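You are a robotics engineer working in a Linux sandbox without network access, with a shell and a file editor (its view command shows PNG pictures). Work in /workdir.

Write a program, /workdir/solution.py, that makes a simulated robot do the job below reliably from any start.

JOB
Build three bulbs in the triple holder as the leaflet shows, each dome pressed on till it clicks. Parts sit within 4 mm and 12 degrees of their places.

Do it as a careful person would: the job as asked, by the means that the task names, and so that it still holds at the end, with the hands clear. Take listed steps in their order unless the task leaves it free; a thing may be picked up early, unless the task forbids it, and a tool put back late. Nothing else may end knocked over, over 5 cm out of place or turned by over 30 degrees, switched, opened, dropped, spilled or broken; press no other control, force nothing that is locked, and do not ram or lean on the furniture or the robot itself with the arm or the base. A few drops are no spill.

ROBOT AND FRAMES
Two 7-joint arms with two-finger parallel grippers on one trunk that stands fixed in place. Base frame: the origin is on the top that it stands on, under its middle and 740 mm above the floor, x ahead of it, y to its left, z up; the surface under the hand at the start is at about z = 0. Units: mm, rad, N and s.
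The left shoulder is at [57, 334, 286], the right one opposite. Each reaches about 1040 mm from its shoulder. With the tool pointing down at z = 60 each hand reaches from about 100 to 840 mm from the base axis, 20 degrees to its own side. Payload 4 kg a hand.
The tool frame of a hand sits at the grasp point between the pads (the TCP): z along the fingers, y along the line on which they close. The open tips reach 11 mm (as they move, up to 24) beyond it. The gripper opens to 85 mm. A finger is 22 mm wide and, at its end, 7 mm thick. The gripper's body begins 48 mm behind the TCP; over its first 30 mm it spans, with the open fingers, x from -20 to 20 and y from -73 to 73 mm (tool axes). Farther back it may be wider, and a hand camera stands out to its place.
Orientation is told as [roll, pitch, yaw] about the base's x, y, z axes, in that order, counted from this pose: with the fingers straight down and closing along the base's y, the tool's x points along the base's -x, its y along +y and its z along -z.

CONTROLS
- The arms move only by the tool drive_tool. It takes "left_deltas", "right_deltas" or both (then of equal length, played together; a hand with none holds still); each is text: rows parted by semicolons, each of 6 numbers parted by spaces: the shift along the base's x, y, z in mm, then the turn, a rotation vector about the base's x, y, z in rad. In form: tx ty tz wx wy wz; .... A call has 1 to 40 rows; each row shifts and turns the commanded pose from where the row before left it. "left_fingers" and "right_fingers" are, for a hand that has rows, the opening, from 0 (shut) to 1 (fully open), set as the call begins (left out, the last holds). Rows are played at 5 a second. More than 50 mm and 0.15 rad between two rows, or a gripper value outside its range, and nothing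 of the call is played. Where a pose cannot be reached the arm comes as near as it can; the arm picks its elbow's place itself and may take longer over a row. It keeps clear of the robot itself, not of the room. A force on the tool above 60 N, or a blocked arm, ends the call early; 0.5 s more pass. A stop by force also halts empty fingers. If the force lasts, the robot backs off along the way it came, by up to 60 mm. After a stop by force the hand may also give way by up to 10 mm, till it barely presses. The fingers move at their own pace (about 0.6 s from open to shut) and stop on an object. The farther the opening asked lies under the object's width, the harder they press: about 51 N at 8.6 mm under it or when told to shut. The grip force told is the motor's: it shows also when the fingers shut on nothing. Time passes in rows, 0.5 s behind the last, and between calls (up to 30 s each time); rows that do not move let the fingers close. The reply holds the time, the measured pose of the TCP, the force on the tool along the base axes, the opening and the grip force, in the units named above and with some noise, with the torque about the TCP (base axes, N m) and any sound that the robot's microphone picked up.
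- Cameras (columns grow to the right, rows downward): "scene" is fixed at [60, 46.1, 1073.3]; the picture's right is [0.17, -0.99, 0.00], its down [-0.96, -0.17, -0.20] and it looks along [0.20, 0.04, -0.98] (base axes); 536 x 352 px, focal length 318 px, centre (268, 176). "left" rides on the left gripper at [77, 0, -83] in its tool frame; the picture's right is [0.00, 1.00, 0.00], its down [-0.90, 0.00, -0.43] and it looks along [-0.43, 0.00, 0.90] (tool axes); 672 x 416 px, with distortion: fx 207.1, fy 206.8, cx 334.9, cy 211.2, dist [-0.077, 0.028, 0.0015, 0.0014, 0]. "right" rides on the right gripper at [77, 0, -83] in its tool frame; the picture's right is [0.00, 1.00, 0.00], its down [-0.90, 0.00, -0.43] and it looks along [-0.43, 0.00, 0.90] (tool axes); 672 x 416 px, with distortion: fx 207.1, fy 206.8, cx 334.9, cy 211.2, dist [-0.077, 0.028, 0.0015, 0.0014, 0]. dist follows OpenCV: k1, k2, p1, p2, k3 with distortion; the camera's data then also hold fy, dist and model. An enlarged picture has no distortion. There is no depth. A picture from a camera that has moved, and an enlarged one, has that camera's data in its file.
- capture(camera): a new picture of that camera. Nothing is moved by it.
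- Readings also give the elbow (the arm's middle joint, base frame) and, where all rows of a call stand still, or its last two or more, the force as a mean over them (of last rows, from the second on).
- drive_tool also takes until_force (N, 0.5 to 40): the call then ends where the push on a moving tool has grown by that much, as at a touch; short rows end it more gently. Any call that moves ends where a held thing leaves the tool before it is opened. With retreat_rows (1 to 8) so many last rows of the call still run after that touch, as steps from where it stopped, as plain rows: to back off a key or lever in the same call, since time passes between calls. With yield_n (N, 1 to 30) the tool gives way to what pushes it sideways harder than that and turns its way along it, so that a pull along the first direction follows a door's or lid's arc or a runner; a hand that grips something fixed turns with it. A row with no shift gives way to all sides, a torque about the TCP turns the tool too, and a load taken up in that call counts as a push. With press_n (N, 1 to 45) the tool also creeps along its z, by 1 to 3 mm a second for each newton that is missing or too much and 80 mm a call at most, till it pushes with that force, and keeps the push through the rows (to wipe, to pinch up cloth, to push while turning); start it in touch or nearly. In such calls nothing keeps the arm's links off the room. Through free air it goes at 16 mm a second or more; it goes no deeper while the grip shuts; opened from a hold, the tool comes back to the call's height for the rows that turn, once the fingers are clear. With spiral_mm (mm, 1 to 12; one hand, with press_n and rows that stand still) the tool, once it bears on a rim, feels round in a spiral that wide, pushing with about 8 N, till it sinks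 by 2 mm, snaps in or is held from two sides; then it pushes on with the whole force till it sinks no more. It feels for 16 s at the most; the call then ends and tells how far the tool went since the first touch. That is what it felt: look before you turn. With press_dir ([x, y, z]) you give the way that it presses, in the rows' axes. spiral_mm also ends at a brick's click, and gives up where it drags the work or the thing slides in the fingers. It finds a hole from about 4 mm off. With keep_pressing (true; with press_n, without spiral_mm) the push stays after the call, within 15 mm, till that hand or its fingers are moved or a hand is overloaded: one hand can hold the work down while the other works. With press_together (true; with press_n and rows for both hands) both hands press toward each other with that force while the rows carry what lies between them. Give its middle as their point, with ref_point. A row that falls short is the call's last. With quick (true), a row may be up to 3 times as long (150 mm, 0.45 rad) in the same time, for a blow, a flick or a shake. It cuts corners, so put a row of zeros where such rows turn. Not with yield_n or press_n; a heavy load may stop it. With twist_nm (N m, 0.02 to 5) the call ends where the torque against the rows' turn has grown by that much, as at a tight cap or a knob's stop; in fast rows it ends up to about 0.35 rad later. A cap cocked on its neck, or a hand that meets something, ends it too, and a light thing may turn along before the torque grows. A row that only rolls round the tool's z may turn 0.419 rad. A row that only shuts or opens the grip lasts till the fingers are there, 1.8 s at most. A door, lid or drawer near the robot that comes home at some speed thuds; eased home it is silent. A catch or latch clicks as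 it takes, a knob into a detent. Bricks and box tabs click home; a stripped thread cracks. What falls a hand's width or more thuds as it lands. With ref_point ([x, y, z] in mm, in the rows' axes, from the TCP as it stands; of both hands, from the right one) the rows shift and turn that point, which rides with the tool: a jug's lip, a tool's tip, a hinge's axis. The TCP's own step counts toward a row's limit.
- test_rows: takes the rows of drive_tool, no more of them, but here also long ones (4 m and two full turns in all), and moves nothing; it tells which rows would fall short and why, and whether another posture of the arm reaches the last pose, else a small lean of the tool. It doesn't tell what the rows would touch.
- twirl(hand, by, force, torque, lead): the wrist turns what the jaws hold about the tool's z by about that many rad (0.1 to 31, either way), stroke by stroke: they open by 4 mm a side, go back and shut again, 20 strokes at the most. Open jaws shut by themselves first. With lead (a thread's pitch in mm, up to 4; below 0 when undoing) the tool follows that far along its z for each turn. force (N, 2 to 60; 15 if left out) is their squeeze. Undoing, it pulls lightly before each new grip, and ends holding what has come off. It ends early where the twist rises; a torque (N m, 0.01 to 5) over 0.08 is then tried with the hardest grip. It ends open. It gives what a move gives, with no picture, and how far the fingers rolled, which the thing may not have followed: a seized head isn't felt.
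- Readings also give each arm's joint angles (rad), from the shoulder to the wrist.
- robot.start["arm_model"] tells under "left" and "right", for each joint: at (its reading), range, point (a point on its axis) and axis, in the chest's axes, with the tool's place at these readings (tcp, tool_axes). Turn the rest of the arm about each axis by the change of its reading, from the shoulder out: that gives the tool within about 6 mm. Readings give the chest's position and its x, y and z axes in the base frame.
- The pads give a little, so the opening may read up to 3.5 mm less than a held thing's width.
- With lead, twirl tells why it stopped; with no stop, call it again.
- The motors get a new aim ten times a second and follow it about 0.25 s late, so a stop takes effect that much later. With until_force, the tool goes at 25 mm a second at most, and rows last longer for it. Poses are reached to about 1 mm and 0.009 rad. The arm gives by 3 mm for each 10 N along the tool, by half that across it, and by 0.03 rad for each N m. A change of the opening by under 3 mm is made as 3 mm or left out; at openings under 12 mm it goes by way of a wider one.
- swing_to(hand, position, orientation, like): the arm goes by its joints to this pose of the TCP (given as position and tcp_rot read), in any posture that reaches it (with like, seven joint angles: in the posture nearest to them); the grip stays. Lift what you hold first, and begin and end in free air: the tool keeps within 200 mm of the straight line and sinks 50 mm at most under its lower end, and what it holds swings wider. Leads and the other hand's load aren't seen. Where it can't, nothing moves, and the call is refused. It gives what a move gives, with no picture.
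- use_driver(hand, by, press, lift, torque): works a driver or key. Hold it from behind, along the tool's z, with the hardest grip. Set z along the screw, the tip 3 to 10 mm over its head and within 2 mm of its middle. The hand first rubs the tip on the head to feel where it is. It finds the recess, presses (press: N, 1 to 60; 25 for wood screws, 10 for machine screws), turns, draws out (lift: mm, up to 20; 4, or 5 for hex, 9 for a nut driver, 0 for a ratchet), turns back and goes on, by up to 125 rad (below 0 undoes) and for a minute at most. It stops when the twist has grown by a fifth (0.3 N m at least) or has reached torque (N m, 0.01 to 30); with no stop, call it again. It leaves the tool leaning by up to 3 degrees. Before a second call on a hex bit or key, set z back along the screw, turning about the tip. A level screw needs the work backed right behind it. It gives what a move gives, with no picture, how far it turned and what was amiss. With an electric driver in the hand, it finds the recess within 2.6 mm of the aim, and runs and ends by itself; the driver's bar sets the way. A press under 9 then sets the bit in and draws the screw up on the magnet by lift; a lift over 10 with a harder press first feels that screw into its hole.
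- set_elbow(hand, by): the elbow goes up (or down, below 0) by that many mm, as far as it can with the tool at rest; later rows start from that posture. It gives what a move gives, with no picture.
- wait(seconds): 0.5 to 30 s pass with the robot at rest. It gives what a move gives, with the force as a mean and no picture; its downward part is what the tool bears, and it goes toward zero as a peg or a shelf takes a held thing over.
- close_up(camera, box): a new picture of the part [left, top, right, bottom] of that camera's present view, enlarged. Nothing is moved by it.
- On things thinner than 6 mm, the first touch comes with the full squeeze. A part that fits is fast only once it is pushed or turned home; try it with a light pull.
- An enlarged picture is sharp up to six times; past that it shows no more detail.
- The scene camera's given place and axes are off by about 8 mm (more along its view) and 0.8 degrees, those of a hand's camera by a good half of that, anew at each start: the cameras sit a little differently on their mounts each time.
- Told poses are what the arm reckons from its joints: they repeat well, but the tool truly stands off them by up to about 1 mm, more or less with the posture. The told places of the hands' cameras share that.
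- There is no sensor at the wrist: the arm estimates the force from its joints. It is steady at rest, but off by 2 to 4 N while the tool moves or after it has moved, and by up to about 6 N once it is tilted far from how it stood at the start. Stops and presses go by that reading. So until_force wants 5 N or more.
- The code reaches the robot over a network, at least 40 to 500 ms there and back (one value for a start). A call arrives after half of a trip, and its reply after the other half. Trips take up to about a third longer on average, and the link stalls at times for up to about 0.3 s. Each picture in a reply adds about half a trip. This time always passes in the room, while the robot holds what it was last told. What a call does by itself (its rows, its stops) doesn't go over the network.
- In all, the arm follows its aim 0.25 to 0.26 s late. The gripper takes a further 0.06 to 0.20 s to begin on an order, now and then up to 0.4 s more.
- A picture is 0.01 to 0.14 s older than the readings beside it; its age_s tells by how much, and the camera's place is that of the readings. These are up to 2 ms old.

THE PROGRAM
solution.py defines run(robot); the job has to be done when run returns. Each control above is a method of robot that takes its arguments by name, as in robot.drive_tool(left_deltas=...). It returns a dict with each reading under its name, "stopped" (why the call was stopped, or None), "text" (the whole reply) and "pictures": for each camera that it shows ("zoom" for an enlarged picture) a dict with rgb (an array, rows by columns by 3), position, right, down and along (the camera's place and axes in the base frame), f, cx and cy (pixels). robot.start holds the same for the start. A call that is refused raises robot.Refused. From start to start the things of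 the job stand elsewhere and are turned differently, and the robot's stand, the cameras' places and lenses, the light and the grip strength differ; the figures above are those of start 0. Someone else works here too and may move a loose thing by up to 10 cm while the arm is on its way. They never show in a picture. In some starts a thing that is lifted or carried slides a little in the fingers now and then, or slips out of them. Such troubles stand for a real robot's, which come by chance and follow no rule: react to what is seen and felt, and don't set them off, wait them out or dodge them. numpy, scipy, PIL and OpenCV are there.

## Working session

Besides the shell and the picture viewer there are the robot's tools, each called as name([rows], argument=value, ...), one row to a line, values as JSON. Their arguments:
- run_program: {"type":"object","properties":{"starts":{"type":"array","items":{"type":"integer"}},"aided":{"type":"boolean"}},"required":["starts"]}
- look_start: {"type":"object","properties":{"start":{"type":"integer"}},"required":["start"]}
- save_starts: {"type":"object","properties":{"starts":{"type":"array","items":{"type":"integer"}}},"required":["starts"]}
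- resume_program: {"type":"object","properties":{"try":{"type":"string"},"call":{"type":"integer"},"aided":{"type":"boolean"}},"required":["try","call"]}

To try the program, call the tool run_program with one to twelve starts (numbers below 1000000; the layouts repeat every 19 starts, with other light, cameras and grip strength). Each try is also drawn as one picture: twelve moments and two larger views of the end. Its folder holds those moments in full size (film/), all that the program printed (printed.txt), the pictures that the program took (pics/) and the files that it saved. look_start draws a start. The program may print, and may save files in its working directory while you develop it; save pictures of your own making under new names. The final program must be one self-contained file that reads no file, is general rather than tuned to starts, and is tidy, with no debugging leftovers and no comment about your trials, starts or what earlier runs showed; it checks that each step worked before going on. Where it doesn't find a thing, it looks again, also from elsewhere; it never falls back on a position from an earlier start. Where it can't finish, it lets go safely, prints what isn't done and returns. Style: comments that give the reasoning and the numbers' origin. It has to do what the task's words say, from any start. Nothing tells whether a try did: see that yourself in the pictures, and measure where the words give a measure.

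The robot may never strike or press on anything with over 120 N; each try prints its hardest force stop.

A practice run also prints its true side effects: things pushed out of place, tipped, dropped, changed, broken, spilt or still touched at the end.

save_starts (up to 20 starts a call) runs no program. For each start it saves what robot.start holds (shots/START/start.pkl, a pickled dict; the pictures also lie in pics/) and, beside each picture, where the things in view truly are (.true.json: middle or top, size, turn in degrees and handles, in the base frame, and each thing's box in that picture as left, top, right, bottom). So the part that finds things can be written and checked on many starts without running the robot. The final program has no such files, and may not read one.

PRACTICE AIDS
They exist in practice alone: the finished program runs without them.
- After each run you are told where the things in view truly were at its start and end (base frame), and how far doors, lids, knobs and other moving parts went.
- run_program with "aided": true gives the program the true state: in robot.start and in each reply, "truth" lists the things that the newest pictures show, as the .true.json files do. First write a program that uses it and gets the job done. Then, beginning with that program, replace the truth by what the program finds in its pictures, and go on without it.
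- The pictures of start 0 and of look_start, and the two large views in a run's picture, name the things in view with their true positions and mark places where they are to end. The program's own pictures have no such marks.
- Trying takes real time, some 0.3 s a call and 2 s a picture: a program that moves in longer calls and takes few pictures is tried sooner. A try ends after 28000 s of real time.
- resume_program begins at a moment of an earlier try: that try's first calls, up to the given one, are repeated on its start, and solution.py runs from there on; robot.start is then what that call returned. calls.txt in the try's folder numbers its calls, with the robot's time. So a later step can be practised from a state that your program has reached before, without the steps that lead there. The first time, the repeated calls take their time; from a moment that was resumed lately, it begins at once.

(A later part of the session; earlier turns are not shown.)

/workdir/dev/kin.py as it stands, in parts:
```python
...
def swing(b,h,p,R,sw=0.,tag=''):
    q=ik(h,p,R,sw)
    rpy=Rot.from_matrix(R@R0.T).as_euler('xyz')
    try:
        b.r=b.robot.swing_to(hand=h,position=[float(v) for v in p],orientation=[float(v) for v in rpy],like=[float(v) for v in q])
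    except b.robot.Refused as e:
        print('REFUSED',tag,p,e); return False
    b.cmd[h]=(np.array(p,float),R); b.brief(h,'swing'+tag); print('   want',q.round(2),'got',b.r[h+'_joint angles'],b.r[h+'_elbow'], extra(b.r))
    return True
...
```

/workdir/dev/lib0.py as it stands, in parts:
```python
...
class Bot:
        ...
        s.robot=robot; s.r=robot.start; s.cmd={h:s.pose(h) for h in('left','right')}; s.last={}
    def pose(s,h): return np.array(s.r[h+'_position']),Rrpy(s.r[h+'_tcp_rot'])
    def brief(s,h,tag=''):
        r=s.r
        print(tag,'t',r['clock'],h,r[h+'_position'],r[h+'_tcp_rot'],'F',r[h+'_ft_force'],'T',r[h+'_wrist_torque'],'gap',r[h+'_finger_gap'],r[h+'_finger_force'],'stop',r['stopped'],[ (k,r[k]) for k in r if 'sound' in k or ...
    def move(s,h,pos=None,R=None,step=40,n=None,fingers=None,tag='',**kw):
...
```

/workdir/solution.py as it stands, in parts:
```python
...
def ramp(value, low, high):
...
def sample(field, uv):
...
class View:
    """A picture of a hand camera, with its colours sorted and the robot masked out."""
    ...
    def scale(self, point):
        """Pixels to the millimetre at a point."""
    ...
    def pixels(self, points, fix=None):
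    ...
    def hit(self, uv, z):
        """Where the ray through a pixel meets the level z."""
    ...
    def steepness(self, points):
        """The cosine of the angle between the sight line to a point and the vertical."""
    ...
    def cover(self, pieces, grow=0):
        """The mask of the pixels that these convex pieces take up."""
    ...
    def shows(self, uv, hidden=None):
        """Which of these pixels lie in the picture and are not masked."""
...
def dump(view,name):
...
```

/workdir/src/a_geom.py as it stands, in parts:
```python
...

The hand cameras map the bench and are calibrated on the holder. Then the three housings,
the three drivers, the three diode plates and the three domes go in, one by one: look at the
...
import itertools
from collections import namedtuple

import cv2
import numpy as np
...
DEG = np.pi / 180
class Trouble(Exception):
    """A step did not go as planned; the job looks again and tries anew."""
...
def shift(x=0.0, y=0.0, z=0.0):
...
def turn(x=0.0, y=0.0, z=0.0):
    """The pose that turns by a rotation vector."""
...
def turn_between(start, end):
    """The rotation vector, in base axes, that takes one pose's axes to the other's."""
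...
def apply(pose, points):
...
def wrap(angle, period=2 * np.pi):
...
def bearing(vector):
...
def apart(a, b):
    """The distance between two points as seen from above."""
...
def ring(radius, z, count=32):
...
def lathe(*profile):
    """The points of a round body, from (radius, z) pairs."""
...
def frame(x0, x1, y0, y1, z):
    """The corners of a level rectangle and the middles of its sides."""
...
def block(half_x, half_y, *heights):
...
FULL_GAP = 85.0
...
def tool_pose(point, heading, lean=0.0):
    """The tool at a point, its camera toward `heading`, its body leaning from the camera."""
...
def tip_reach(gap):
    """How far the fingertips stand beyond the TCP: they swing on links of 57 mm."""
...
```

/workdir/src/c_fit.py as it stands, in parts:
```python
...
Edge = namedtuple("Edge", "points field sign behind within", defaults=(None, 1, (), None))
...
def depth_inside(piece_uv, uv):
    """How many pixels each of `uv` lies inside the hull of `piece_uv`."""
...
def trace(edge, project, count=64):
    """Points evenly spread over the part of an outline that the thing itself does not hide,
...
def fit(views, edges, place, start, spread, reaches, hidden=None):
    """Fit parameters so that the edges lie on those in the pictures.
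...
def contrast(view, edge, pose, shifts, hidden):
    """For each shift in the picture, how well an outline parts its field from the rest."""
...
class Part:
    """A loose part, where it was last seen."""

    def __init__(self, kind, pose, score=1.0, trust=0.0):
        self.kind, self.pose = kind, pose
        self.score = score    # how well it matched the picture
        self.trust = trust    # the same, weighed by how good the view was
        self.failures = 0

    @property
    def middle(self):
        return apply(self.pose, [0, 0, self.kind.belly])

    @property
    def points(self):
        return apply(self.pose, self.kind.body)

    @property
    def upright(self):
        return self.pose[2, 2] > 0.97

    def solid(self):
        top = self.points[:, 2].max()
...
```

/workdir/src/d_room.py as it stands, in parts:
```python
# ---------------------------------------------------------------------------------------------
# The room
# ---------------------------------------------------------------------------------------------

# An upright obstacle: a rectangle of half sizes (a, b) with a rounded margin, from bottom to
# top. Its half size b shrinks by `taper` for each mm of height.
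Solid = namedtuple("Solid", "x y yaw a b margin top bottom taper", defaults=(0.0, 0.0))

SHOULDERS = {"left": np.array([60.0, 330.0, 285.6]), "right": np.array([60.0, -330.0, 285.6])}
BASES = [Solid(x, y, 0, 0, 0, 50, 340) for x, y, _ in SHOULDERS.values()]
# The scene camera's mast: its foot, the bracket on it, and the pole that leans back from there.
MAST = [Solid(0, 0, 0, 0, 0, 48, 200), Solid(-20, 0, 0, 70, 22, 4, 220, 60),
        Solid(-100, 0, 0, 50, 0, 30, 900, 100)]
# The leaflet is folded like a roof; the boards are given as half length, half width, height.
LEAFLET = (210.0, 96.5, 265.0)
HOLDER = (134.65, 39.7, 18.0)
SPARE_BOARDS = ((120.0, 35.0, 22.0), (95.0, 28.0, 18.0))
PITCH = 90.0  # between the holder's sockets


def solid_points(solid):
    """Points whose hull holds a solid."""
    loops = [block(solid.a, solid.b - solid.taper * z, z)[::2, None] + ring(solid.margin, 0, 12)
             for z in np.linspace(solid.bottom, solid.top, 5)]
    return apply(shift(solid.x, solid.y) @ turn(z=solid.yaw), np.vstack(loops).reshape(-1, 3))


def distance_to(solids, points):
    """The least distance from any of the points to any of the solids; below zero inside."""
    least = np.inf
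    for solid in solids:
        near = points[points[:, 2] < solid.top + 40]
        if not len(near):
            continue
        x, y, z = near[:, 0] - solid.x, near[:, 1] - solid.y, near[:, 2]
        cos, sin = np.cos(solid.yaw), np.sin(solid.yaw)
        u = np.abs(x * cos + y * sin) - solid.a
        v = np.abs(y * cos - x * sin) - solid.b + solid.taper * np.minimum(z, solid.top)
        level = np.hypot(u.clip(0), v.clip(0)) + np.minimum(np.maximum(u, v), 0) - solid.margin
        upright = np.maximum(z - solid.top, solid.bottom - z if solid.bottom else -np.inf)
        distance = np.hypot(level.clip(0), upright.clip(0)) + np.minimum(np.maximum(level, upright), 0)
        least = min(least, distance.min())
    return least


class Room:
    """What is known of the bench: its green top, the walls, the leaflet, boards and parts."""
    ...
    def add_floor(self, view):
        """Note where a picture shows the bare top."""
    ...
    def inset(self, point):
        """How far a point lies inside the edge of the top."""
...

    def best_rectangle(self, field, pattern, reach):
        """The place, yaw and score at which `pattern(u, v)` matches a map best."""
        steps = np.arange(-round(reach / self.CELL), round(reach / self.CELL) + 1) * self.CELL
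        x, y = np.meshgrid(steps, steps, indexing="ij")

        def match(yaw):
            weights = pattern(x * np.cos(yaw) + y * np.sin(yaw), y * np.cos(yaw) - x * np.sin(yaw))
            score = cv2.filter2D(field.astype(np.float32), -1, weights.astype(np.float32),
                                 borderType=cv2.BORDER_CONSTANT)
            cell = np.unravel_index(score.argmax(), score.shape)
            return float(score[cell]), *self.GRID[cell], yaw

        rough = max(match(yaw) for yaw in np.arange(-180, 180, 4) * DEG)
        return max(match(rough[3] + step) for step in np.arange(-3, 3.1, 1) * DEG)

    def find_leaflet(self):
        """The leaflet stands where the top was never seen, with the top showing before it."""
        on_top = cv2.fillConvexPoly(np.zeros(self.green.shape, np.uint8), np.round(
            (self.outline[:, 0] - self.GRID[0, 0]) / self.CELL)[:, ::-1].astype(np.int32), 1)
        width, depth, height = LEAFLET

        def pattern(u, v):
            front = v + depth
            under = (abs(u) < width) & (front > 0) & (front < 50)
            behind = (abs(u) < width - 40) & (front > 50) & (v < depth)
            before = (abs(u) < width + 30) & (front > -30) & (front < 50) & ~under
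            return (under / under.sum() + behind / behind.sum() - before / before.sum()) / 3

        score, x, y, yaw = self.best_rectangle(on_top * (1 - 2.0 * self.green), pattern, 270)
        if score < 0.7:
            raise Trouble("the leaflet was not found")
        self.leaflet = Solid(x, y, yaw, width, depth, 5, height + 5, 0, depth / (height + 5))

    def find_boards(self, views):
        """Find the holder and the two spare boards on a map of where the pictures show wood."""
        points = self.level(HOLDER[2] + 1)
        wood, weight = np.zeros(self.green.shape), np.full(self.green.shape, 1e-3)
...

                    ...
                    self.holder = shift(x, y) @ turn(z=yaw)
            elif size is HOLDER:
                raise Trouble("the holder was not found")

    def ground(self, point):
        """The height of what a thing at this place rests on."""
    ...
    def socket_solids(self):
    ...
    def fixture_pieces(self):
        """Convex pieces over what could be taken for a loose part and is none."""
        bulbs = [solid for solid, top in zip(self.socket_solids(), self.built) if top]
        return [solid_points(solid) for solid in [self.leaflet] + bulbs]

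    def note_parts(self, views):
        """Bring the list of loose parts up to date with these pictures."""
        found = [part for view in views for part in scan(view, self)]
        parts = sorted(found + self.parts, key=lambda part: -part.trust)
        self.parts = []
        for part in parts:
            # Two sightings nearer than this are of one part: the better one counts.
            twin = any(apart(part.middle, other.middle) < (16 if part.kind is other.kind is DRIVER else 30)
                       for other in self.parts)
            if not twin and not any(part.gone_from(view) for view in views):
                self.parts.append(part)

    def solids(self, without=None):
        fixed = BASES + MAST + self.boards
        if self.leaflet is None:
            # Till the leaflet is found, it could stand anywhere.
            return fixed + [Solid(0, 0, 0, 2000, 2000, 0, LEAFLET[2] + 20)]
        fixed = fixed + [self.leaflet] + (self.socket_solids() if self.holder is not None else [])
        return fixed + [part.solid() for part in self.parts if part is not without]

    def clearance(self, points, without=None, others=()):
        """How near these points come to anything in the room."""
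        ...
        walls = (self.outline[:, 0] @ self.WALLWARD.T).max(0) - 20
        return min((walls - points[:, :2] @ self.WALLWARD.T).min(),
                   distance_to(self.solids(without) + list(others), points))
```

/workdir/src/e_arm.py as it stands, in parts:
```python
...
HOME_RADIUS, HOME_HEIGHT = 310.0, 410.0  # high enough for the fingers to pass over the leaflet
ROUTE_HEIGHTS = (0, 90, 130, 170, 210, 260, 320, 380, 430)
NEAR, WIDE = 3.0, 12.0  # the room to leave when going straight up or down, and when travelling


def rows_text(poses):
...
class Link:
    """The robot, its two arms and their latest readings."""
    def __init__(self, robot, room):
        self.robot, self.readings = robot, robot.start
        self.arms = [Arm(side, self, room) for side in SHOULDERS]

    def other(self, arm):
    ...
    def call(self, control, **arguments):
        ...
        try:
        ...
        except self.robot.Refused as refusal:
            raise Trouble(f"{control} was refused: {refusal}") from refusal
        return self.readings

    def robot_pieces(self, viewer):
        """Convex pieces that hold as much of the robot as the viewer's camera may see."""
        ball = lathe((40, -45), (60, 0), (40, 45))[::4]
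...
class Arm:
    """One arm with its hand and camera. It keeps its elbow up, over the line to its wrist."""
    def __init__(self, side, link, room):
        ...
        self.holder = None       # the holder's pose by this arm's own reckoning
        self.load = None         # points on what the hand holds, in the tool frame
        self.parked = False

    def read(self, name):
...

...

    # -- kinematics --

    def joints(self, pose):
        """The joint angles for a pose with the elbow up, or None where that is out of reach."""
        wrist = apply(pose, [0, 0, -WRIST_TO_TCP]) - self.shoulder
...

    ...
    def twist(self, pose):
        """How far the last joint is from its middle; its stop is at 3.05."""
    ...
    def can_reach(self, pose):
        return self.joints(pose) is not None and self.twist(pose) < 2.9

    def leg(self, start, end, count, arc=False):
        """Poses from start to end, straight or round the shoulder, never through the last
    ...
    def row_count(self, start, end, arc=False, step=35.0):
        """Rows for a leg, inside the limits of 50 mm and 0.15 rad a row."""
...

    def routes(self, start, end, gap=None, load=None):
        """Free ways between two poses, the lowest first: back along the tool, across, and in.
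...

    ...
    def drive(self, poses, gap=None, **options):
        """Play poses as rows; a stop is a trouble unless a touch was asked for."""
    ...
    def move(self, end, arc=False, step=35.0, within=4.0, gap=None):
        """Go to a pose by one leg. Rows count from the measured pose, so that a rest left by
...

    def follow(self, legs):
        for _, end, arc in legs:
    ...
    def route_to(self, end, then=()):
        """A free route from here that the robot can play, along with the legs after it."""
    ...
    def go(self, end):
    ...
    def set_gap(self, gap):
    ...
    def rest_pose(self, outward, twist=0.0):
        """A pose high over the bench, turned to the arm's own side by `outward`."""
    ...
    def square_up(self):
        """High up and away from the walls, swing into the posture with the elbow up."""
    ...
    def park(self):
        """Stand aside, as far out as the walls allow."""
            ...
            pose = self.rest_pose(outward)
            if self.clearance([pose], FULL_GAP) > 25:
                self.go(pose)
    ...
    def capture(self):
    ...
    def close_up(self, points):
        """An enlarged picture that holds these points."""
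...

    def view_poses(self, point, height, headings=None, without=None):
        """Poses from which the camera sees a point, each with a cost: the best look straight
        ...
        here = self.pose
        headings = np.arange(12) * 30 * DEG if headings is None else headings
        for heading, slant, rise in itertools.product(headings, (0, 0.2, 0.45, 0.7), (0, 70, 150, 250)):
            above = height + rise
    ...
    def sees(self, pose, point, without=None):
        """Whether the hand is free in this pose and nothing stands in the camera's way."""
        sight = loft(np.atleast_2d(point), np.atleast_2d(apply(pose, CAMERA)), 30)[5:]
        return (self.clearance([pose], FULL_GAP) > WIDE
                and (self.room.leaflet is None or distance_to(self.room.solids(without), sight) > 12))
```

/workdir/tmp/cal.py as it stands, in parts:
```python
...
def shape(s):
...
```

```bash
cd /workdir; python - <<'EOF'
import re
p='src/c_fit.py'; s=open(p).read()
i=s.index('# ---------------------------------------------------------------------------------------------\n# The parts')
open(p,'w').write(s[:i])
open('src/c_parts.py','w').write('''# ---------------------------------------------------------------------------------------------
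# The parts
# ---------------------------------------------------------------------------------------------

# Shapes as measured on the parts, each from the middle of its foot when upright. A housing's
# pins and its pocket's long side lie along its x, and so does a driver's long side.
HOUSING_SHELL = lathe((12, 18), (27, 58), (27, 64), (23.5, 70.5))
HOUSING_BODY = np.vstack([lathe((11, 0), (19, 38)), HOUSING_SHELL])
BORE = ring(18.4, 66)
POCKET = [Edge(block(8.75, 5.77, 39.5), within=BORE), Edge(block(12.3, 9.6, 44.6), within=BORE)]
DRIVER_BLOCK = block(6.9, 4.5, 24.6, 38)
DRIVER_FOOT = block(6.5, 4.8, 0, 7)
PLATE_DISC = lathe((21, 0), (21, 2))
PLATE_POST = lathe((6, 2), (6, 16))
DOME_SHELL = lathe((27, 0), *((27 * np.cos(a), 10 + 22 * np.sin(a)) for a in np.arange(0, 90, 12) * DEG))


@dataclass(eq=False)
class Kind:
    name: str
    body: np.ndarray
    edge: Edge       # the outline by which it is found
    belly: float     # the height of that outline's middle
    rests: tuple     # the turns in which it can lie on the top, upright first
    marks: list      # the outlines that show while it is held
    pinch: float     # the height at which the pads take it
    bite: float      # how far the fingertips go on below that
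    width: float     # between the pads
    keyed: bool      # whether its turn matters in the holder
    seat: float      # the height of its foot when it is let go in the holder
    top: float       # the height of the bulb with this part in


HOUSING = Kind("housing", HOUSING_BODY, Edge(HOUSING_SHELL, "white"), belly=58,
               rests=(turn(), turn(y=74 * DEG), turn(y=np.pi)),
               marks=[Edge(HOUSING_SHELL), Edge(BORE, within=ring(22, 70.5))],
               pinch=61, bite=13.5, width=54, keyed=True, seat=24, top=94.5)
# A driver is held by its very end: fingers that go deep into a housing wedge in it. It is let
# go with its foot 6 mm inside the pocket.
DRIVER = Kind("driver", block(8, 5, 0, 13, 26, 38), Edge(DRIVER_BLOCK, "yellow"), belly=31,
              rests=(turn(), turn(x=np.pi / 2), turn(y=np.pi / 2)),
              marks=[Edge(DRIVER_BLOCK, "yellow"), Edge(DRIVER_FOOT, "red", behind=[DRIVER_BLOCK])],
              pinch=33, bite=3.75, width=10, keyed=True, seat=57, top=94.5)
PLATE = Kind("diode plate", np.vstack([PLATE_DISC, PLATE_POST]),
             Edge(PLATE_DISC, "white", behind=[lathe((5, 3), (5, 15))]), belly=1,
             rests=(turn(), turn(y=137 * DEG), turn(y=np.pi)),
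             marks=[Edge(PLATE_DISC, behind=[PLATE_POST]), Edge(PLATE_POST)],
             pinch=14, bite=9.75, width=12, keyed=False, seat=90, top=106)
DOME = Kind("dome", DOME_SHELL, Edge(DOME_SHELL, "white"), belly=11,
            rests=(turn(), turn(y=np.pi)), marks=[Edge(DOME_SHELL)],
            pinch=10, bite=7, width=54, keyed=False, seat=90, top=125)
KINDS = (HOUSING, DRIVER, PLATE, DOME)


class Part:
    """A loose part, where it was last seen."""

    def __init__(self, kind, pose, score=1.0):
        self.kind, self.pose = kind, pose
        self.score = score      # how well it matched the picture
        self.trust = 0.0        # the same, weighed by how good the view was
        self.oriented = kind is not HOUSING  # a housing's turn shows only from above
        self.failures = 0

    @property
    def middle(self):
        return apply(self.pose, [0, 0, self.kind.belly])

    @property
    def points(self):
        return apply(self.pose, self.kind.body)

    @property
    def upright(self):
        return self.pose[2, 2] > 0.97

    def solid(self):
        top = self.points[:, 2].max()
        if abs(self.pose[2, 2]) > 0.97:
            radius = np.hypot(self.kind.body[:, 0], self.kind.body[:, 1]).max()
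            return Solid(*self.pose[:2, 3], 0, 0, 0, radius, top)
        (x, y), (length, width), angle = cv2.minAreaRect(self.points[:, :2].astype(np.float32))
        return Solid(x, y, angle * DEG, length / 2, width / 2, 0, top)

    def gone_from(self, view):
        """Whether a picture shows the bare top where the part should be."""
        uv = view.pixels(self.middle + np.vstack([ring(2, 0, 4), ring(6, 0, 6)]))
        return (view.steepness(self.middle) > 0.5 and view.shows(uv).all()
                and sample(view.green, uv).min() > 0.7)

    def headings(self):
        """The hand's headings in which the pads meet the part squarely."""
        if abs(self.pose[2, 2]) < 0.97:
            return bearing(self.pose[:2, 2]) + np.array([0, np.pi])
        return bearing(self.pose[:2, 0]) + np.arange(0, 360, 180 if self.kind is DRIVER else 15) * DEG

    def width(self):
        """A driver that lies flat has to be taken by its 16 mm side."""
        return 16.0 if self.kind is DRIVER and abs(self.pose[2, 1]) > 0.7 else self.kind.width

    def grasp(self, heading, lean):
        """The tool's pose for taking the part."""
        kind = self.kind
        point = apply(self.pose, [0, 0, kind.pinch])
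        floor = self.points[:, 2].min() + (4 if kind is PLATE and self.upright else 1.5)
        # The more a finger leans, the nearer to its lower corner it has to take a low thing.
        corner = 11 * np.clip(lean / (45 * DEG), -1, 1)
        point[2] = max(point[2] - kind.bite, floor + (11 - abs(corner)) * abs(np.sin(lean)))
        return tool_pose(point, heading, lean) @ shift(x=corner, z=-tip_reach(self.width()))


def refine(view, kind, pose, hidden, reaches=(4, 2, 1)):
    """The pose of a part on the top, fitted in place and yaw, and the share of its outline found."""
    middle = shift(*apply(pose, [0, 0, kind.belly]))

    def place(x):
        return shift(x[0], x[1]) @ middle @ turn(z=x[2]) @ np.linalg.inv(middle) @ pose, None

    round_about = kind is not DRIVER and abs(pose[2, 2]) > 0.99
    x, share = fit([view], [kind.edge], place, [0, 0, 0], [6, 6, 1e-6 if round_about else 0.3],
                   reaches, lambda _: hidden)
    return place(x)[0], share


def turn_to_pocket(view, pose):
    """An upright housing's pose, turned as its pocket shows, or None where that is not clear."""
    offsets = np.linspace(-1.5, 1.5, 13) * view.scale(pose[:3, 3] + [0, 0, 42])
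    shade = np.log(view.light + 5)

    def strength(yaw):
        def project(points):
            return view.pixels(apply(pose @ turn(z=yaw), points))

        total = 0.0
        for edge in POCKET:
            points, normals = trace(edge, project, 48)
            across = sample(shade, project(points)[:, None] + offsets[:, None] * normals[:, None])
            # A sharp step counts, a shadow's slow one does not: hence the second difference.
            bends = np.abs(across[:, 4:] - 2 * across[:, 2:-2] + across[:, :-4])
            total += np.minimum(bends[:, 2:-2].max(1), 0.15).sum()
        return total

    yaws = np.arange(0, 180, 3) * DEG
    strengths = np.array([strength(yaw) for yaw in yaws])
    best = yaws[strengths.argmax()]
    if strengths.max() < 1.15 * strengths[np.abs(wrap(yaws - best, np.pi)) > 30 * DEG].max():
        return None
    x, _ = fit([view], POCKET, lambda x: (shift(x[0], x[1]) @ pose @ turn(z=x[2]), None),
               [0, 0, best], [0.5, 0.5, 0.05], (0.8, 0.6))
    return pose @ turn(z=x[2])


def measure_held(view, held):
    """A held part's pose in the tool frame, and the share of its outline found. Between the
    pads it can only slide, and tilt about the line on which they close."""
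    pinch = shift(*apply(held.pose, [0, 0, held.kind.pinch]))

    def moved(x):
        return shift(*x[:3]) @ pinch @ turn(y=x[3]) @ np.linalg.inv(pinch) @ held.pose

    def attempt(start, reaches):
        return fit([view], held.kind.marks, lambda x: (view.tool @ moved(x), None),
                   start, [1.5, 0.4, 1.0, 0.025], reaches)

    x, share = attempt([0, 0, 0, 0], (2, 1, 0.6))
    if share < 0.7:
        for across, along, tilt in itertools.product((-4, 0, 4), (0, 4), (-0.2, 0, 0.2)):
            x, share = max((x, share), attempt([across, 0, along, tilt], (3, 2, 1, 0.6)),
                           key=lambda result: result[1])
    return moved(x), share


def inner_match(view, kind, pose):
    """From 0 to 1, how well what lies inside an outline suits that part lying that way."""
    def look(field, points):
        return sample(field, view.pixels(apply(pose, points)))

    if kind is DRIVER:
        # The red foot shows unless the yellow block is in front of it.
        foot = view.pixels(apply(pose, DRIVER_FOOT * [0.6, 0.6, 1]))
        open_ = depth_inside(view.pixels(apply(pose, DRIVER_BLOCK)), foot) < -1
        return 0.5 + 0.5 * ramp(sample(view.red, foot[open_]).mean(), 0.05, 0.4) if open_.mean() > 0.6 else 0.85
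    bright = np.percentile(look(view.light, kind.edge.points * [0.8, 0.8, 1]), 80)
    if kind is PLATE:
        leds = ramp(np.percentile(look(view.yellow + view.wood, ring(15.5, 2, 48)), 80), 0.02, 0.2)
        if pose[2, 2] < 0:
            return 0.85 * (1 - leds) * ramp(look(view.light, ring(8, 0)).min() / bright, 0.4, 0.7)
        return max(leds, ramp(look(view.light, lathe((5, 10), (5, 15))).min() / bright, 0.75, 0.5))
    if kind is DOME:
        plain = ramp(np.percentile(look(view.light, lathe((4, 16), (12, 16))), 10) / bright, 0.45, 0.7)
        return plain * (1.0 if pose[2, 2] > 0 else 0.85)
    if pose[2, 2] < 0:
        return 0.85 * ramp(np.percentile(look(view.white * view.light, ring(8, 0)), 30) / bright, 0.8, 0.5)
    if pose[2, 2] < 0.9:
        return 0.9
    return ramp(np.percentile(look(view.light, lathe((6, 68), (14, 68))), 20) / bright, 0.85, 0.65)


def identify(view, room, seed, kinds, hidden):
    """The part, of these kinds and however it lies, that best explains the picture at a pixel."""
    steps = np.arange(-3, 4)
    grid = np.stack(np.meshgrid(steps, steps), -1).reshape(-1, 2)
    # From afar a driver is a speck, and of the other parts only a lying housing looks different.
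    coarse = view.scale(view.hit(seed, 20)) < 1.2
    if coarse and kinds == (DRIVER,):
        return Part(DRIVER, shift(*view.hit(seed, DRIVER.belly) - [0, 0, DRIVER.belly]), 0.6)
    best = None
    for kind in kinds:
        for rest in kind.rests[:2 if kind is HOUSING else 1] if coarse else kind.rests:
            round_about = kind is not DRIVER and abs(rest[2, 2]) > 0.99
            belly = apply(rest, [0, 0, kind.belly])
            height = belly[2] - apply(rest, kind.body)[:, 2].min()
            height += room.ground(view.hit(seed, height + HOLDER[2]))

            def posed(uv, yaw):
                return shift(*view.hit(uv, height)) @ turn(z=yaw) @ shift(*-belly) @ rest

            shifts = grid * view.scale(view.hit(seed, height)) * (0.8 if kind is DRIVER else 2.0)
            guesses = []
            for yaw in [0.0] if round_about else np.arange(0, 360, 20) * DEG:
                scores = contrast(view, kind.edge, posed(seed, yaw), shifts, hidden)
                pose = posed(seed + shifts[scores.argmax()], yaw)
                guesses.append((scores.max() * (inner_match(view, kind, pose) if kind is DRIVER else 1), pose))
            score, pose = max(guesses, key=lambda guess: guess[0])
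            if score < (0.12 if best is None else 0.4 * best.score):
                continue
            pose, _ = refine(view, kind, pose, hidden, (3, 1.5))
            score = contrast(view, kind.edge, pose, np.zeros((1, 2)), hidden)[0] * inner_match(view, kind, pose)
            if best is None or score > best.score:
                best = Part(kind, pose, score)
    return best


def seeds(view, hidden):
    """Pixels that may be the middle of a part, with the kinds that it could be."""
    yellow = ((view.yellow > 0.4) & ~hidden).astype(np.uint8)
    white = ((view.white > 0.5) & ~hidden).astype(np.uint8)
    # A post, a bore and the diodes are holes in the white.
    contours, _ = cv2.findContours(white, cv2.RETR_EXTERNAL, cv2.CHAIN_APPROX_SIMPLE)
    cv2.drawContours(white, contours, -1, 1, -1)
    radius = cv2.distanceTransform(white, cv2.DIST_L2, 5)
    for _ in range(40):
        v, u = np.unravel_index(radius.argmax(), radius.shape)
        size = float(radius[v, u])
        if size < 2.5:
            break
        cv2.circle(radius, (int(u), int(v)), int(1.4 * size) + 1, 0, -1)
        if 8 < size / view.scale(view.hit((u, v), 20)) < 45:
            yield np.array([u, v], float), (HOUSING, PLATE, DOME)
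    # A grey strip parts a driver's yellow in two; closing by 6 mm joins it again.
    width = int(6 * view.scale(view.hit(np.array(yellow.shape[::-1]) / 2, 30))) | 1
    yellow = cv2.morphologyEx(yellow * (1 - white), cv2.MORPH_CLOSE, np.ones((max(width, 3),) * 2))
    _, _, stats, middles = cv2.connectedComponentsWithStats(yellow)
    for area, middle in zip(stats[1:, cv2.CC_STAT_AREA], middles[1:]):
        if area > 3 and 20 < area / view.scale(view.hit(middle, 30)) ** 2 < 900:
            yield middle, (DRIVER,)


def scan(view, room):
    """All the loose parts that a picture shows."""
    hidden = view.robot | view.cover(room.fixture_pieces(), grow=2)
    found = []
    for seed, kinds in seeds(view, hidden):
        place = view.hit(seed, 20)
        if view.steepness(place) < 0.55 or room.inset(place) < 0:
            continue
        part = identify(view, room, seed, kinds, hidden)
        if part is None or part.score < 0.3 or room.inset(part.middle) < 20:
            continue
        # A part that is half hidden is easily taken for another.
        if view.shows(view.pixels(apply(part.pose, part.kind.edge.points)), hidden).mean() > 0.7:
            part.trust = part.score * view.steepness(part.middle) ** 2 * np.sqrt(view.scale(part.middle))
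            found.append(part)
    return found


''')
p='src/a_geom.py'; s=open(p).read()
s=s.replace("from collections import namedtuple\n","from collections import namedtuple\nfrom dataclasses import dataclass\n")
open(p,'w').write(s)

p='src/d_room.py'; s=open(p).read()
s=s.replace('''        bulbs = [solid for solid, top in zip(self.socket_solids(), self.built) if top]
        return [solid_points(solid) for solid in [self.leaflet] + bulbs]
''','''        return [solid_points(solid) for solid in [self.leaflet] + self.socket_solids()]
''')
s=s.replace('''        found = [part for view in views for part in scan(view, self)]
        parts = sorted(found + self.parts, key=lambda part: -part.trust)
        self.parts = []
        for part in parts:
            # Two sightings nearer than this are of one part: the better one counts.
            twin = any(apart(part.middle, other.middle) < (16 if part.kind is other.kind is DRIVER else 30)
                       for other in self.parts)
            if not twin and not any(part.gone_from(view) for view in views):
                self.parts.append(part)

    def solids(self, without=None):
''','''        found = [part for view in views for part in scan(view, self)]
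        kept = [part for part in self.parts if not any(part.gone_from(view) for view in views)]
        for part in kept:
            part.trust *= 0.9
        self.parts = []
        for part in sorted(found + kept, key=lambda part: -part.trust):
            # Two sightings this near are of one part: the better one counts.
            twins = [other for other in self.parts if apart(part.middle, other.middle)
                     < (20 if DRIVER in (part.kind, other.kind) else 36)]
            if twins:
                twins[0].failures = max(twins[0].failures, part.failures)
            else:
                self.parts.append(part)

    def solids(self, without=None):
        """All obstacles but one: `without` is a part or a socket's number."""
''')
s=s.replace('''        fixed = fixed + [self.leaflet] + (self.socket_solids() if self.holder is not None else [])
        return fixed + [part.solid() for part in self.parts if part is not without]
''','''        sockets = self.socket_solids() if self.holder is not None else []
        return (fixed + [self.leaflet] + [solid for index, solid in enumerate(sockets) if index != without]
                + [part.solid() for part in self.parts if part is not without])
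''')
s=s.replace('''        return min((walls - points[:, :2] @ self.WALLWARD.T).min(),
''','''        # Things stand on the top and fingers come close to it, so it counts as a little lower.
        return min((walls - points[:, :2] @ self.WALLWARD.T).min(), points[:, 2].min() + 4,
''')
s=s.replace('''def distance_to(solids''','''def holder_edges():
    """The outlines of the holder's top and of its three sockets, in its own frame."""
    board = block(*HOLDER)
    flanges, collars = ([lathe(*profile) + [x, 0, 0] for x in (-PITCH, 0, PITCH)]
                        for profile in (((23.9, 18), (23.9, 22)), ((17.6, 22), (17.6, 44))))
    sockets = [[Edge(flange, "ruddy", -1, [collar], board), Edge(collar, "ruddy", -1, [flange], board)]
               for flange, collar in zip(flanges, collars)]
    return Edge(board, "ruddy", 1, flanges + collars), sockets


def distance_to(solids''')
open(p,'w').write(s)

p='src/e_arm.py'; s=open(p).read()
s=s.replace('''        self.robot, self.readings = robot, robot.start
''','''        self.robot, self.readings = robot, robot.start
        self.sounds = []
''')
s=s.replace('''from refusal
        return self.readings
''','''from refusal
        if self.readings.get("heard"):
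            self.sounds.append(str(self.readings["heard"]))
        return self.readings
''')
s=s.replace('''        self.load = None         # points on what the hand holds, in the tool frame
''','''        self.held = None         # the part in the hand, posed in the tool frame
''')
s=s.replace('''    # -- kinematics --
''','''    @property
    def load(self):
        return None if self.held is None else self.held.points

    # -- kinematics --
''')
s=s.replace('''        return self.joints(pose) is not None and self.twist(pose) < 2.9
''','''        # The robot keeps a hand about 150 mm from the other arm's base.
        return (self.joints(pose) is not None and self.twist(pose) < 2.9
                and apart(pose[:3, 3], self.link.other(self).shoulder) > 150)

    def serves(self, point):
        """Whether the hand can work at a point with its fingers straight down."""
        return self.can_reach(tool_pose(point + [0, 0, 20], bearing(point - self.shoulder)))
''')
s=s.replace('''    def routes(self, start''','''    def room_at(self, pose, gap, load=None, without=None):
        """The room that the hand has on the last stretch to a pose; below zero out of reach."""
        stretch = [pose @ shift(z=-back) for back in np.linspace(0, HOVER, 4)]
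        if not (self.can_reach(stretch[0]) and self.can_reach(stretch[-1])):
            return -1.0
        return self.clearance(stretch, gap, load, without)

    def routes(self, start''')
s=s.replace('''when travelling
''','''when travelling
HOVER = 40.0  # the last stretch to a part: from here the fingertips clear its top
''')
s=s.replace("                self.load = None\n                raise","                self.held = None\n                raise")
s=s.replace('''    def follow(self, legs):''','''    def feel(self, end, force, step=3.0):
        """Go slowly toward a pose till the push grows by `force`; tell whether it did."""
        start = self.pose
        reply = self.drive(self.leg(start, end, self.row_count(start, end, step=step)), until_force=force)
        return bool(reply["stopped"])

    def back_off(self, distance):
        self.move(self.pose @ shift(z=-distance), step=10)

    def follow(self, legs):''')
s=s.replace("def view_poses(self, point, height, headings=None, without=None):","def view_poses(self, point, height):")
s=s.replace('''        headings = np.arange(12) * 30 * DEG if headings is None else headings
''','''        headings = np.arange(12) * 30 * DEG
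''')
s=s.replace("self.clearance([pose], FULL_GAP) > WIDE\n","self.clearance([pose], load=self.load) > WIDE\n")
s=s.replace("if self.clearance([pose], FULL_GAP) > 25:","if self.clearance([pose], load=self.load) > 25:")
open(p,'w').write(s)
EOF
cat > src/f_job.py <<'EOF'
# ---------------------------------------------------------------------------------------------
# The job
# ---------------------------------------------------------------------------------------------

# Places to look down on: the first set covers the bench, the second sees behind what hid
# something from the first.
STATIONS = (((430, -480), (200, -560), (430, -180), (190, -130), (190, 130), (430, 130), (330, 430)),
            ((560, -350), (320, -600), (320, -330), (100, -200), (320, -20), (100, 200), (320, 280),
             (560, 300), (200, 520)))
FAR, CLOSE = 420.0, 215.0  # camera heights; at the lower the fingers still clear a housing
SPARE = 13.0               # how much wider than a part the fingers open to take it
ASIDE = 55.0               # with a held part this far beside its seat, the camera sees both
TRIES = 14                 # troubles to put up with for each kind of part


def heading_of(pose):
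    """The bearing of the camera's side of the hand."""
    return bearing(np.cross([0, 0, 1], pose[:3, 1]))


def is_good(view, kind, pose):
    """Whether a picture shows this part in this pose."""
    outline = contrast(view, kind.edge, pose, np.zeros((1, 2)), view.robot)[0]
    return outline * inner_match(view, kind, pose) > 0.3


class Job:
    def __init__(self, robot):
        self.room = Room()
        self.link = Link(robot, self.room)
        self.arms = self.link.arms
        self.filled = [0, 0, 0]  # how many parts each socket has
        self.views = [View(arm.lens, arm) for arm in self.arms]
        self.searches = 0

    def open_sockets(self, kind):
        return [socket for socket, count in enumerate(self.filled) if count == KINDS.index(kind)]

    def socket_pose(self, socket, arm=None):
        return (arm or self.room).holder @ shift(x=(socket - 1) * PITCH)

    def nearest_arms(self, point):
        return sorted(self.arms, key=lambda arm: (not arm.serves(point), apart(point, arm.shoulder)))

    # -- looking --

    def face(self, point, height, arms=None, without=None, penalty=lambda pose: 0):
        """Bring a camera over a point, `height` over the top, and tell whose it is."""
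        arms = arms or self.nearest_arms(point)
        options = [(cost + penalty(pose) + 0.8 * rank, arm, pose) for rank, arm in enumerate(arms)
                   for cost, pose in arm.view_poses(point, height - point[2])]
        free = (option for option in sorted(options, key=lambda option: option[0])
                if option[1].sees(option[2], point, without))
        for _, arm, pose in itertools.islice(free, 12):
            self.link.other(arm).park()
            legs = arm.route_to(pose)
            if legs is not None:
                arm.follow(legs)
                return arm
        raise Trouble("no camera can be brought over the place")

    def look_around(self, stations, height):
        views = []
        for x, y in stations:
            try:
                arm = self.face(np.array([x, y, 0.0]), height, [self.arms[y <= 0]])
            except Trouble:
                continue
            views.append(arm.capture())
            self.room.add_floor(views[-1])
        return views

    def get_ready(self):
        """Raise both hands over the leaflet, bring them in from the walls and square the arms up."""
        for view in self.views:
            self.room.add_floor(view)
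        for arm in sorted(self.arms, key=lambda arm: arm.outward * arm.pose[1, 3]):
            for point in (np.r_[arm.pose[:2, 3], HOME_HEIGHT], arm.rest_pose(-15 * DEG)[:3, 3]):
                way = point - arm.pose[:3, 3]
                steps = np.linspace(0, 1, int(np.linalg.norm(way) / 35) + 2)
                arm.drive([shift(*way * step) for step in steps])
        for arm in self.arms:
            arm.square_up()

    def survey(self):
        """Find the leaflet and the boards, calibrate the cameras, and then find the parts."""
        for stations in STATIONS:
            self.views += self.look_around(stations, FAR)
            if self.room.find_leaflet() and self.room.find_boards(self.views):
                break
        else:
            raise Trouble("the leaflet or the holder was not found")
        for arm in self.arms:
            self.calibrate(arm)
        self.room.green[:] = False
        for view in self.views:
            self.room.add_floor(view)
        self.room.find_leaflet()
        self.room.find_boards(self.views)
        self.room.holder = self.arms[0].holder
        self.room.note_parts(self.views)

    def calibrate(self, arm):
        """Fit the camera's errors and the holder's pose together, to pictures from several sides."""
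        holder = self.room.holder
        board, sockets = holder_edges()
        views = []
        for along, height in ((PITCH, CLOSE), (0, 330), (-PITCH, CLOSE), (0, CLOSE)) * 2:
            self.face(apply(holder, [along, 0, HOLDER[2]]), height, [arm], 1 + round(along / PITCH),
                      lambda pose: sum(np.cos(heading_of(pose) - heading_of(view.tool)) for view in views) / 2)
            views.append(arm.close_up(apply(holder, board.points)))
            if len(views) < 4:
                continue
            # The camera is off by some 5 mm and half a degree.
            x, share = fit(views, [board] + sum(sockets, []),
                           lambda x: (shift(x[6], x[7]) @ holder @ turn(z=x[8]), x[:6]), np.zeros(9),
                           [5, 5, 5, 0.008, 0.008, 0.008, 8, 8, 0.05], (12, 8, 5, 3, 2, 1, 0.7))
            if share > 0.5:
                arm.fix, arm.holder = x[:6], shift(x[6], x[7]) @ holder @ turn(z=x[8])
                return
        raise Trouble("the holder's outline does not show clearly")

    def search(self, kind):
        """Look over the bench again, from other places and lower each time."""
        self.searches += 1
        for station in STATIONS[self.searches % 2]:
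            self.room.note_parts(self.look_around([station], max(FAR - 60 * self.searches, CLOSE)))
            if len(self.room.parts_of(kind)) >= len(self.open_sockets(kind)):
                return

    def inspect(self, part):
        """Look at a part closely from above; the part as it is found there."""
        arm = self.face(part.middle, CLOSE, without=part)
        view = arm.close_up(part.middle + ring(52, 0))
        self.room.parts.remove(part)
        self.room.note_parts([view])
        near = [other for other in self.room.parts_of(part.kind) if apart(other.middle, part.middle) < 30]
        if not near:
            self.room.note_parts([arm.capture()])
            raise Trouble(f"a {part.kind.name} is not where it was")
        found = min(near, key=lambda other: apart(other.middle, part.middle))
        found.failures = part.failures
        if found.kind is HOUSING and found.upright:
            pose = turn_to_pocket(view, found.pose)
            if pose is not None:
                found.pose, found.oriented = pose, True
        return found

    # -- planning --

    def next_pair(self, kind):
        """A part and its socket, paired so that one hand can do both wherever that is possible."""
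        def cost(part, socket):
            seat = apply(self.socket_pose(socket), [0, 0, 70])
            direct = any(arm.serves(part.middle) and arm.serves(seat) for arm in self.arms)
            return (not direct) + (apart(part.middle, seat) / 1000) ** 2

        sockets = self.open_sockets(kind)
        if len(self.room.parts_of(kind)) < len(sockets):
            self.search(kind)
        parts = self.room.parts_of(kind)[:len(sockets)]
        if not parts:
            raise Trouble(f"no {kind.name} was found")
        pairs = min((list(zip(parts, order)) for order in itertools.permutations(sockets)),
                    key=lambda pairs: sum(cost(*pair) for pair in pairs))
        return min(pairs, key=lambda pair: (pair[0].failures, cost(*pair)))

    def picks(self, part, leans):
        """The ways to take a part, the best first: (arm, heading, lean, part in the tool frame)."""
        options = []
        for arm, heading, lean in itertools.product(self.arms, part.headings(), leans):
            pose = part.grasp(heading, lean)
            room = arm.room_at(pose, part.width() + SPARE, without=part)
            if room > NEAR:
                # Room counts for the fingers' sides: their tips are near the top anyway.
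                room = arm.clearance([shift(z=12) @ pose], part.width() + SPARE, without=part)
                cost = (0.1 * arm.twist(pose) ** 2 + apart(pose[:3, 3], arm.shoulder) / 500
                        - min(room, 15) / 10 + abs(lean))
                options.append((cost, arm, heading, lean, Part(part.kind, np.linalg.inv(pose) @ part.pose)))
        return [option[1:] for option in sorted(options, key=lambda option: option[0])]

    def seatings(self, arm, held, socket):
        """The ways to put a held part into a socket, the best first: the tool's pose with the part
        in its seat, and a pose beside that from which the camera sees both."""
        kind, options = held.kind, []
        rim = self.room.socket_solids()[socket].top
        for yaw in np.arange(0, 360, 180 if kind.keyed else 30) * DEG:
            seat = self.socket_pose(socket, arm) @ shift(z=kind.seat) @ turn(z=yaw) @ np.linalg.inv(held.pose)
            if arm.room_at(seat, kind.width + SPARE, without=socket) < NEAR:
                continue
            for rise in (14, 42, 70):
                above = shift(z=rim + rise - kind.seat) @ seat
                beside = above @ shift(x=-ASIDE)
                if arm.can_reach(beside) and arm.clearance(
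                        arm.leg(beside, above, 3), kind.width, held.points) > WIDE:
                    options.append((0.1 * arm.twist(seat) ** 2 + rise / 60, seat, above, beside))
                    break
        return [option[1:] for option in sorted(options, key=lambda option: option[0])]

    def spots(self):
        """Bare places on the top to set a part down on, the roomiest and most central first."""
        solids, options = self.room.solids(), []
        for x, y in itertools.product(range(120, 640, 30), range(-420, 440, 30)):
            point = np.array([x, y, 0.0])
            room = min(distance_to(solids, point[None] + [0, 0, 5]), self.room.inset(point))
            if room > 42 and self.room.is_bare(point, 30):
                served = sum(arm.serves(point) for arm in self.arms)
                options.append((apart(point, (350, 0)) / 300 - min(room, 90) / 40 - 2 * served, point))
        spots = []
        for _, point in sorted(options, key=lambda option: option[0]):
            if all(apart(point, other) > 60 for other in spots):
                spots.append(point)
        return spots[:12]

    def landings(self, arm, held, rest, spots):
        """The tool's poses that set a held part down on one of the spots, turned by `rest`."""
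        body = apply(rest, held.kind.body)
        centred = shift(*-np.r_[apply(rest, [0, 0, held.kind.belly])[:2], body[:, 2].min()]) @ rest
        for spot in spots:
            poses = [shift(*spot) @ turn(z=yaw) @ centred @ np.linalg.inv(held.pose)
                     for yaw in np.arange(0, 360, 30) * DEG]
            for pose in sorted(poses, key=arm.twist):
                if arm.room_at(pose, held.kind.width + SPARE + 6, held.points) > NEAR:
                    yield pose

    def plans(self, part, socket):
        """What to do with a part, the best first: (arm, heading, lean, socket). Without a socket
        it is stood on a free spot, from where it can be taken squarely."""
        if part.upright and part.oriented:
            picks = self.picks(part, [0.0])
            for target in sorted(self.open_sockets(part.kind), key=lambda other: other != socket):
                for arm, heading, lean, held in picks:
                    if self.seatings(arm, held, target):
                        yield arm, heading, lean, target
        spots = self.spots()
        for arm, heading, lean, held in self.picks(part, np.arange(-60, 61, 7.5) * DEG):
            if next(self.landings(arm, held, turn(), spots), None) is not None:
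                yield arm, heading, lean, None

    # -- handling --

    def fetch(self, part, socket):
        """Take a part by the first plan that the robot can play; tell the arm and the socket."""
        for arm, heading, lean, target in itertools.islice(self.plans(part, socket), 30):
            self.link.other(arm).park()
            grasp = part.grasp(heading, lean)
            hover = grasp @ shift(z=-HOVER)
            if abs(arm.gap - part.width() - SPARE) > 2:
                arm.set_gap(part.width() + SPARE)
            legs = arm.route_to(hover, then=[(hover, grasp, False)])
            if legs is not None:
                arm.follow(legs)
                self.take(arm, part, heading, lean)
                return arm, target
        raise Trouble(f"no way to take a {part.kind.name}")

    def take(self, arm, part, heading, lean):
        """With the hand just over a part: look once more, go down, shut and lift."""
        view = arm.close_up(part.points)
        pose, share = refine(view, part.kind, part.pose, view.robot)
        if share < 0.4 or apart(pose[:3, 3], part.pose[:3, 3]) > 4 or not is_good(view, part.kind, pose):
            raise Trouble(f"a {part.kind.name} has moved")
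        heading += turn_between(part.pose, pose)[2]
        part.pose = pose
        grasp = part.grasp(heading, lean)
        arm.move(grasp @ shift(z=-HOVER + 10), within=0.7)
        if arm.feel(grasp, 12, step=5):
            raise Trouble(f"the fingers met something beside a {part.kind.name}")
        arm.move(grasp, within=0.7)
        arm.set_gap(0)
        # The pads give by up to 3.5 mm.
        if not -4.5 < arm.gap - part.width() < 2:
            arm.set_gap(part.width() + SPARE)
            raise Trouble(f"the fingers did not get a {part.kind.name}")
        self.room.parts.remove(part)
        held = np.linalg.inv(arm.pose) @ part.pose
        # The pads have pushed it to their middle.
        arm.held = Part(part.kind, shift(y=-apply(held, [0, 0, part.kind.pinch])[1]) @ held)
        arm.held.failures = part.failures
        arm.back_off(HOVER)

    def set_down(self, arm):
        """Stand the held part on a free spot."""
        held = arm.held
        for pose in itertools.islice(self.landings(arm, held, turn(), self.spots()), 20):
            hover = pose @ shift(z=-HOVER)
            legs = arm.route_to(hover, then=[(hover, pose, False)])
            if legs is not None:
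                break
        else:
            raise Trouble(f"no place to set a {held.kind.name} down")
        arm.follow(legs)
        arm.move(shift(z=12) @ pose, step=10, within=1)
        arm.feel(shift(z=-4) @ pose, 6, step=1.5)
        arm.set_gap(arm.gap + SPARE)
        arm.held, held.pose = None, pose @ held.pose
        self.room.parts.append(held)
        arm.back_off(HOVER)

    def find_seat(self, view, arm, socket, hidden):
        """Where a socket's axis is: by the socket itself, or by the rim of the housing in it."""
        pose = self.socket_pose(socket, arm)
        if self.filled[socket]:
            edges, base = [HOUSING.edge], shift(z=HOUSING.seat)
        else:
            edges, base = holder_edges()[1][1], shift()
        x, share = fit([view], edges, lambda x: (shift(*x) @ pose @ base, None), [0, 0], [2, 2],
                       (3, 1.5, 0.8), lambda _: hidden)
        if share < 0.4:
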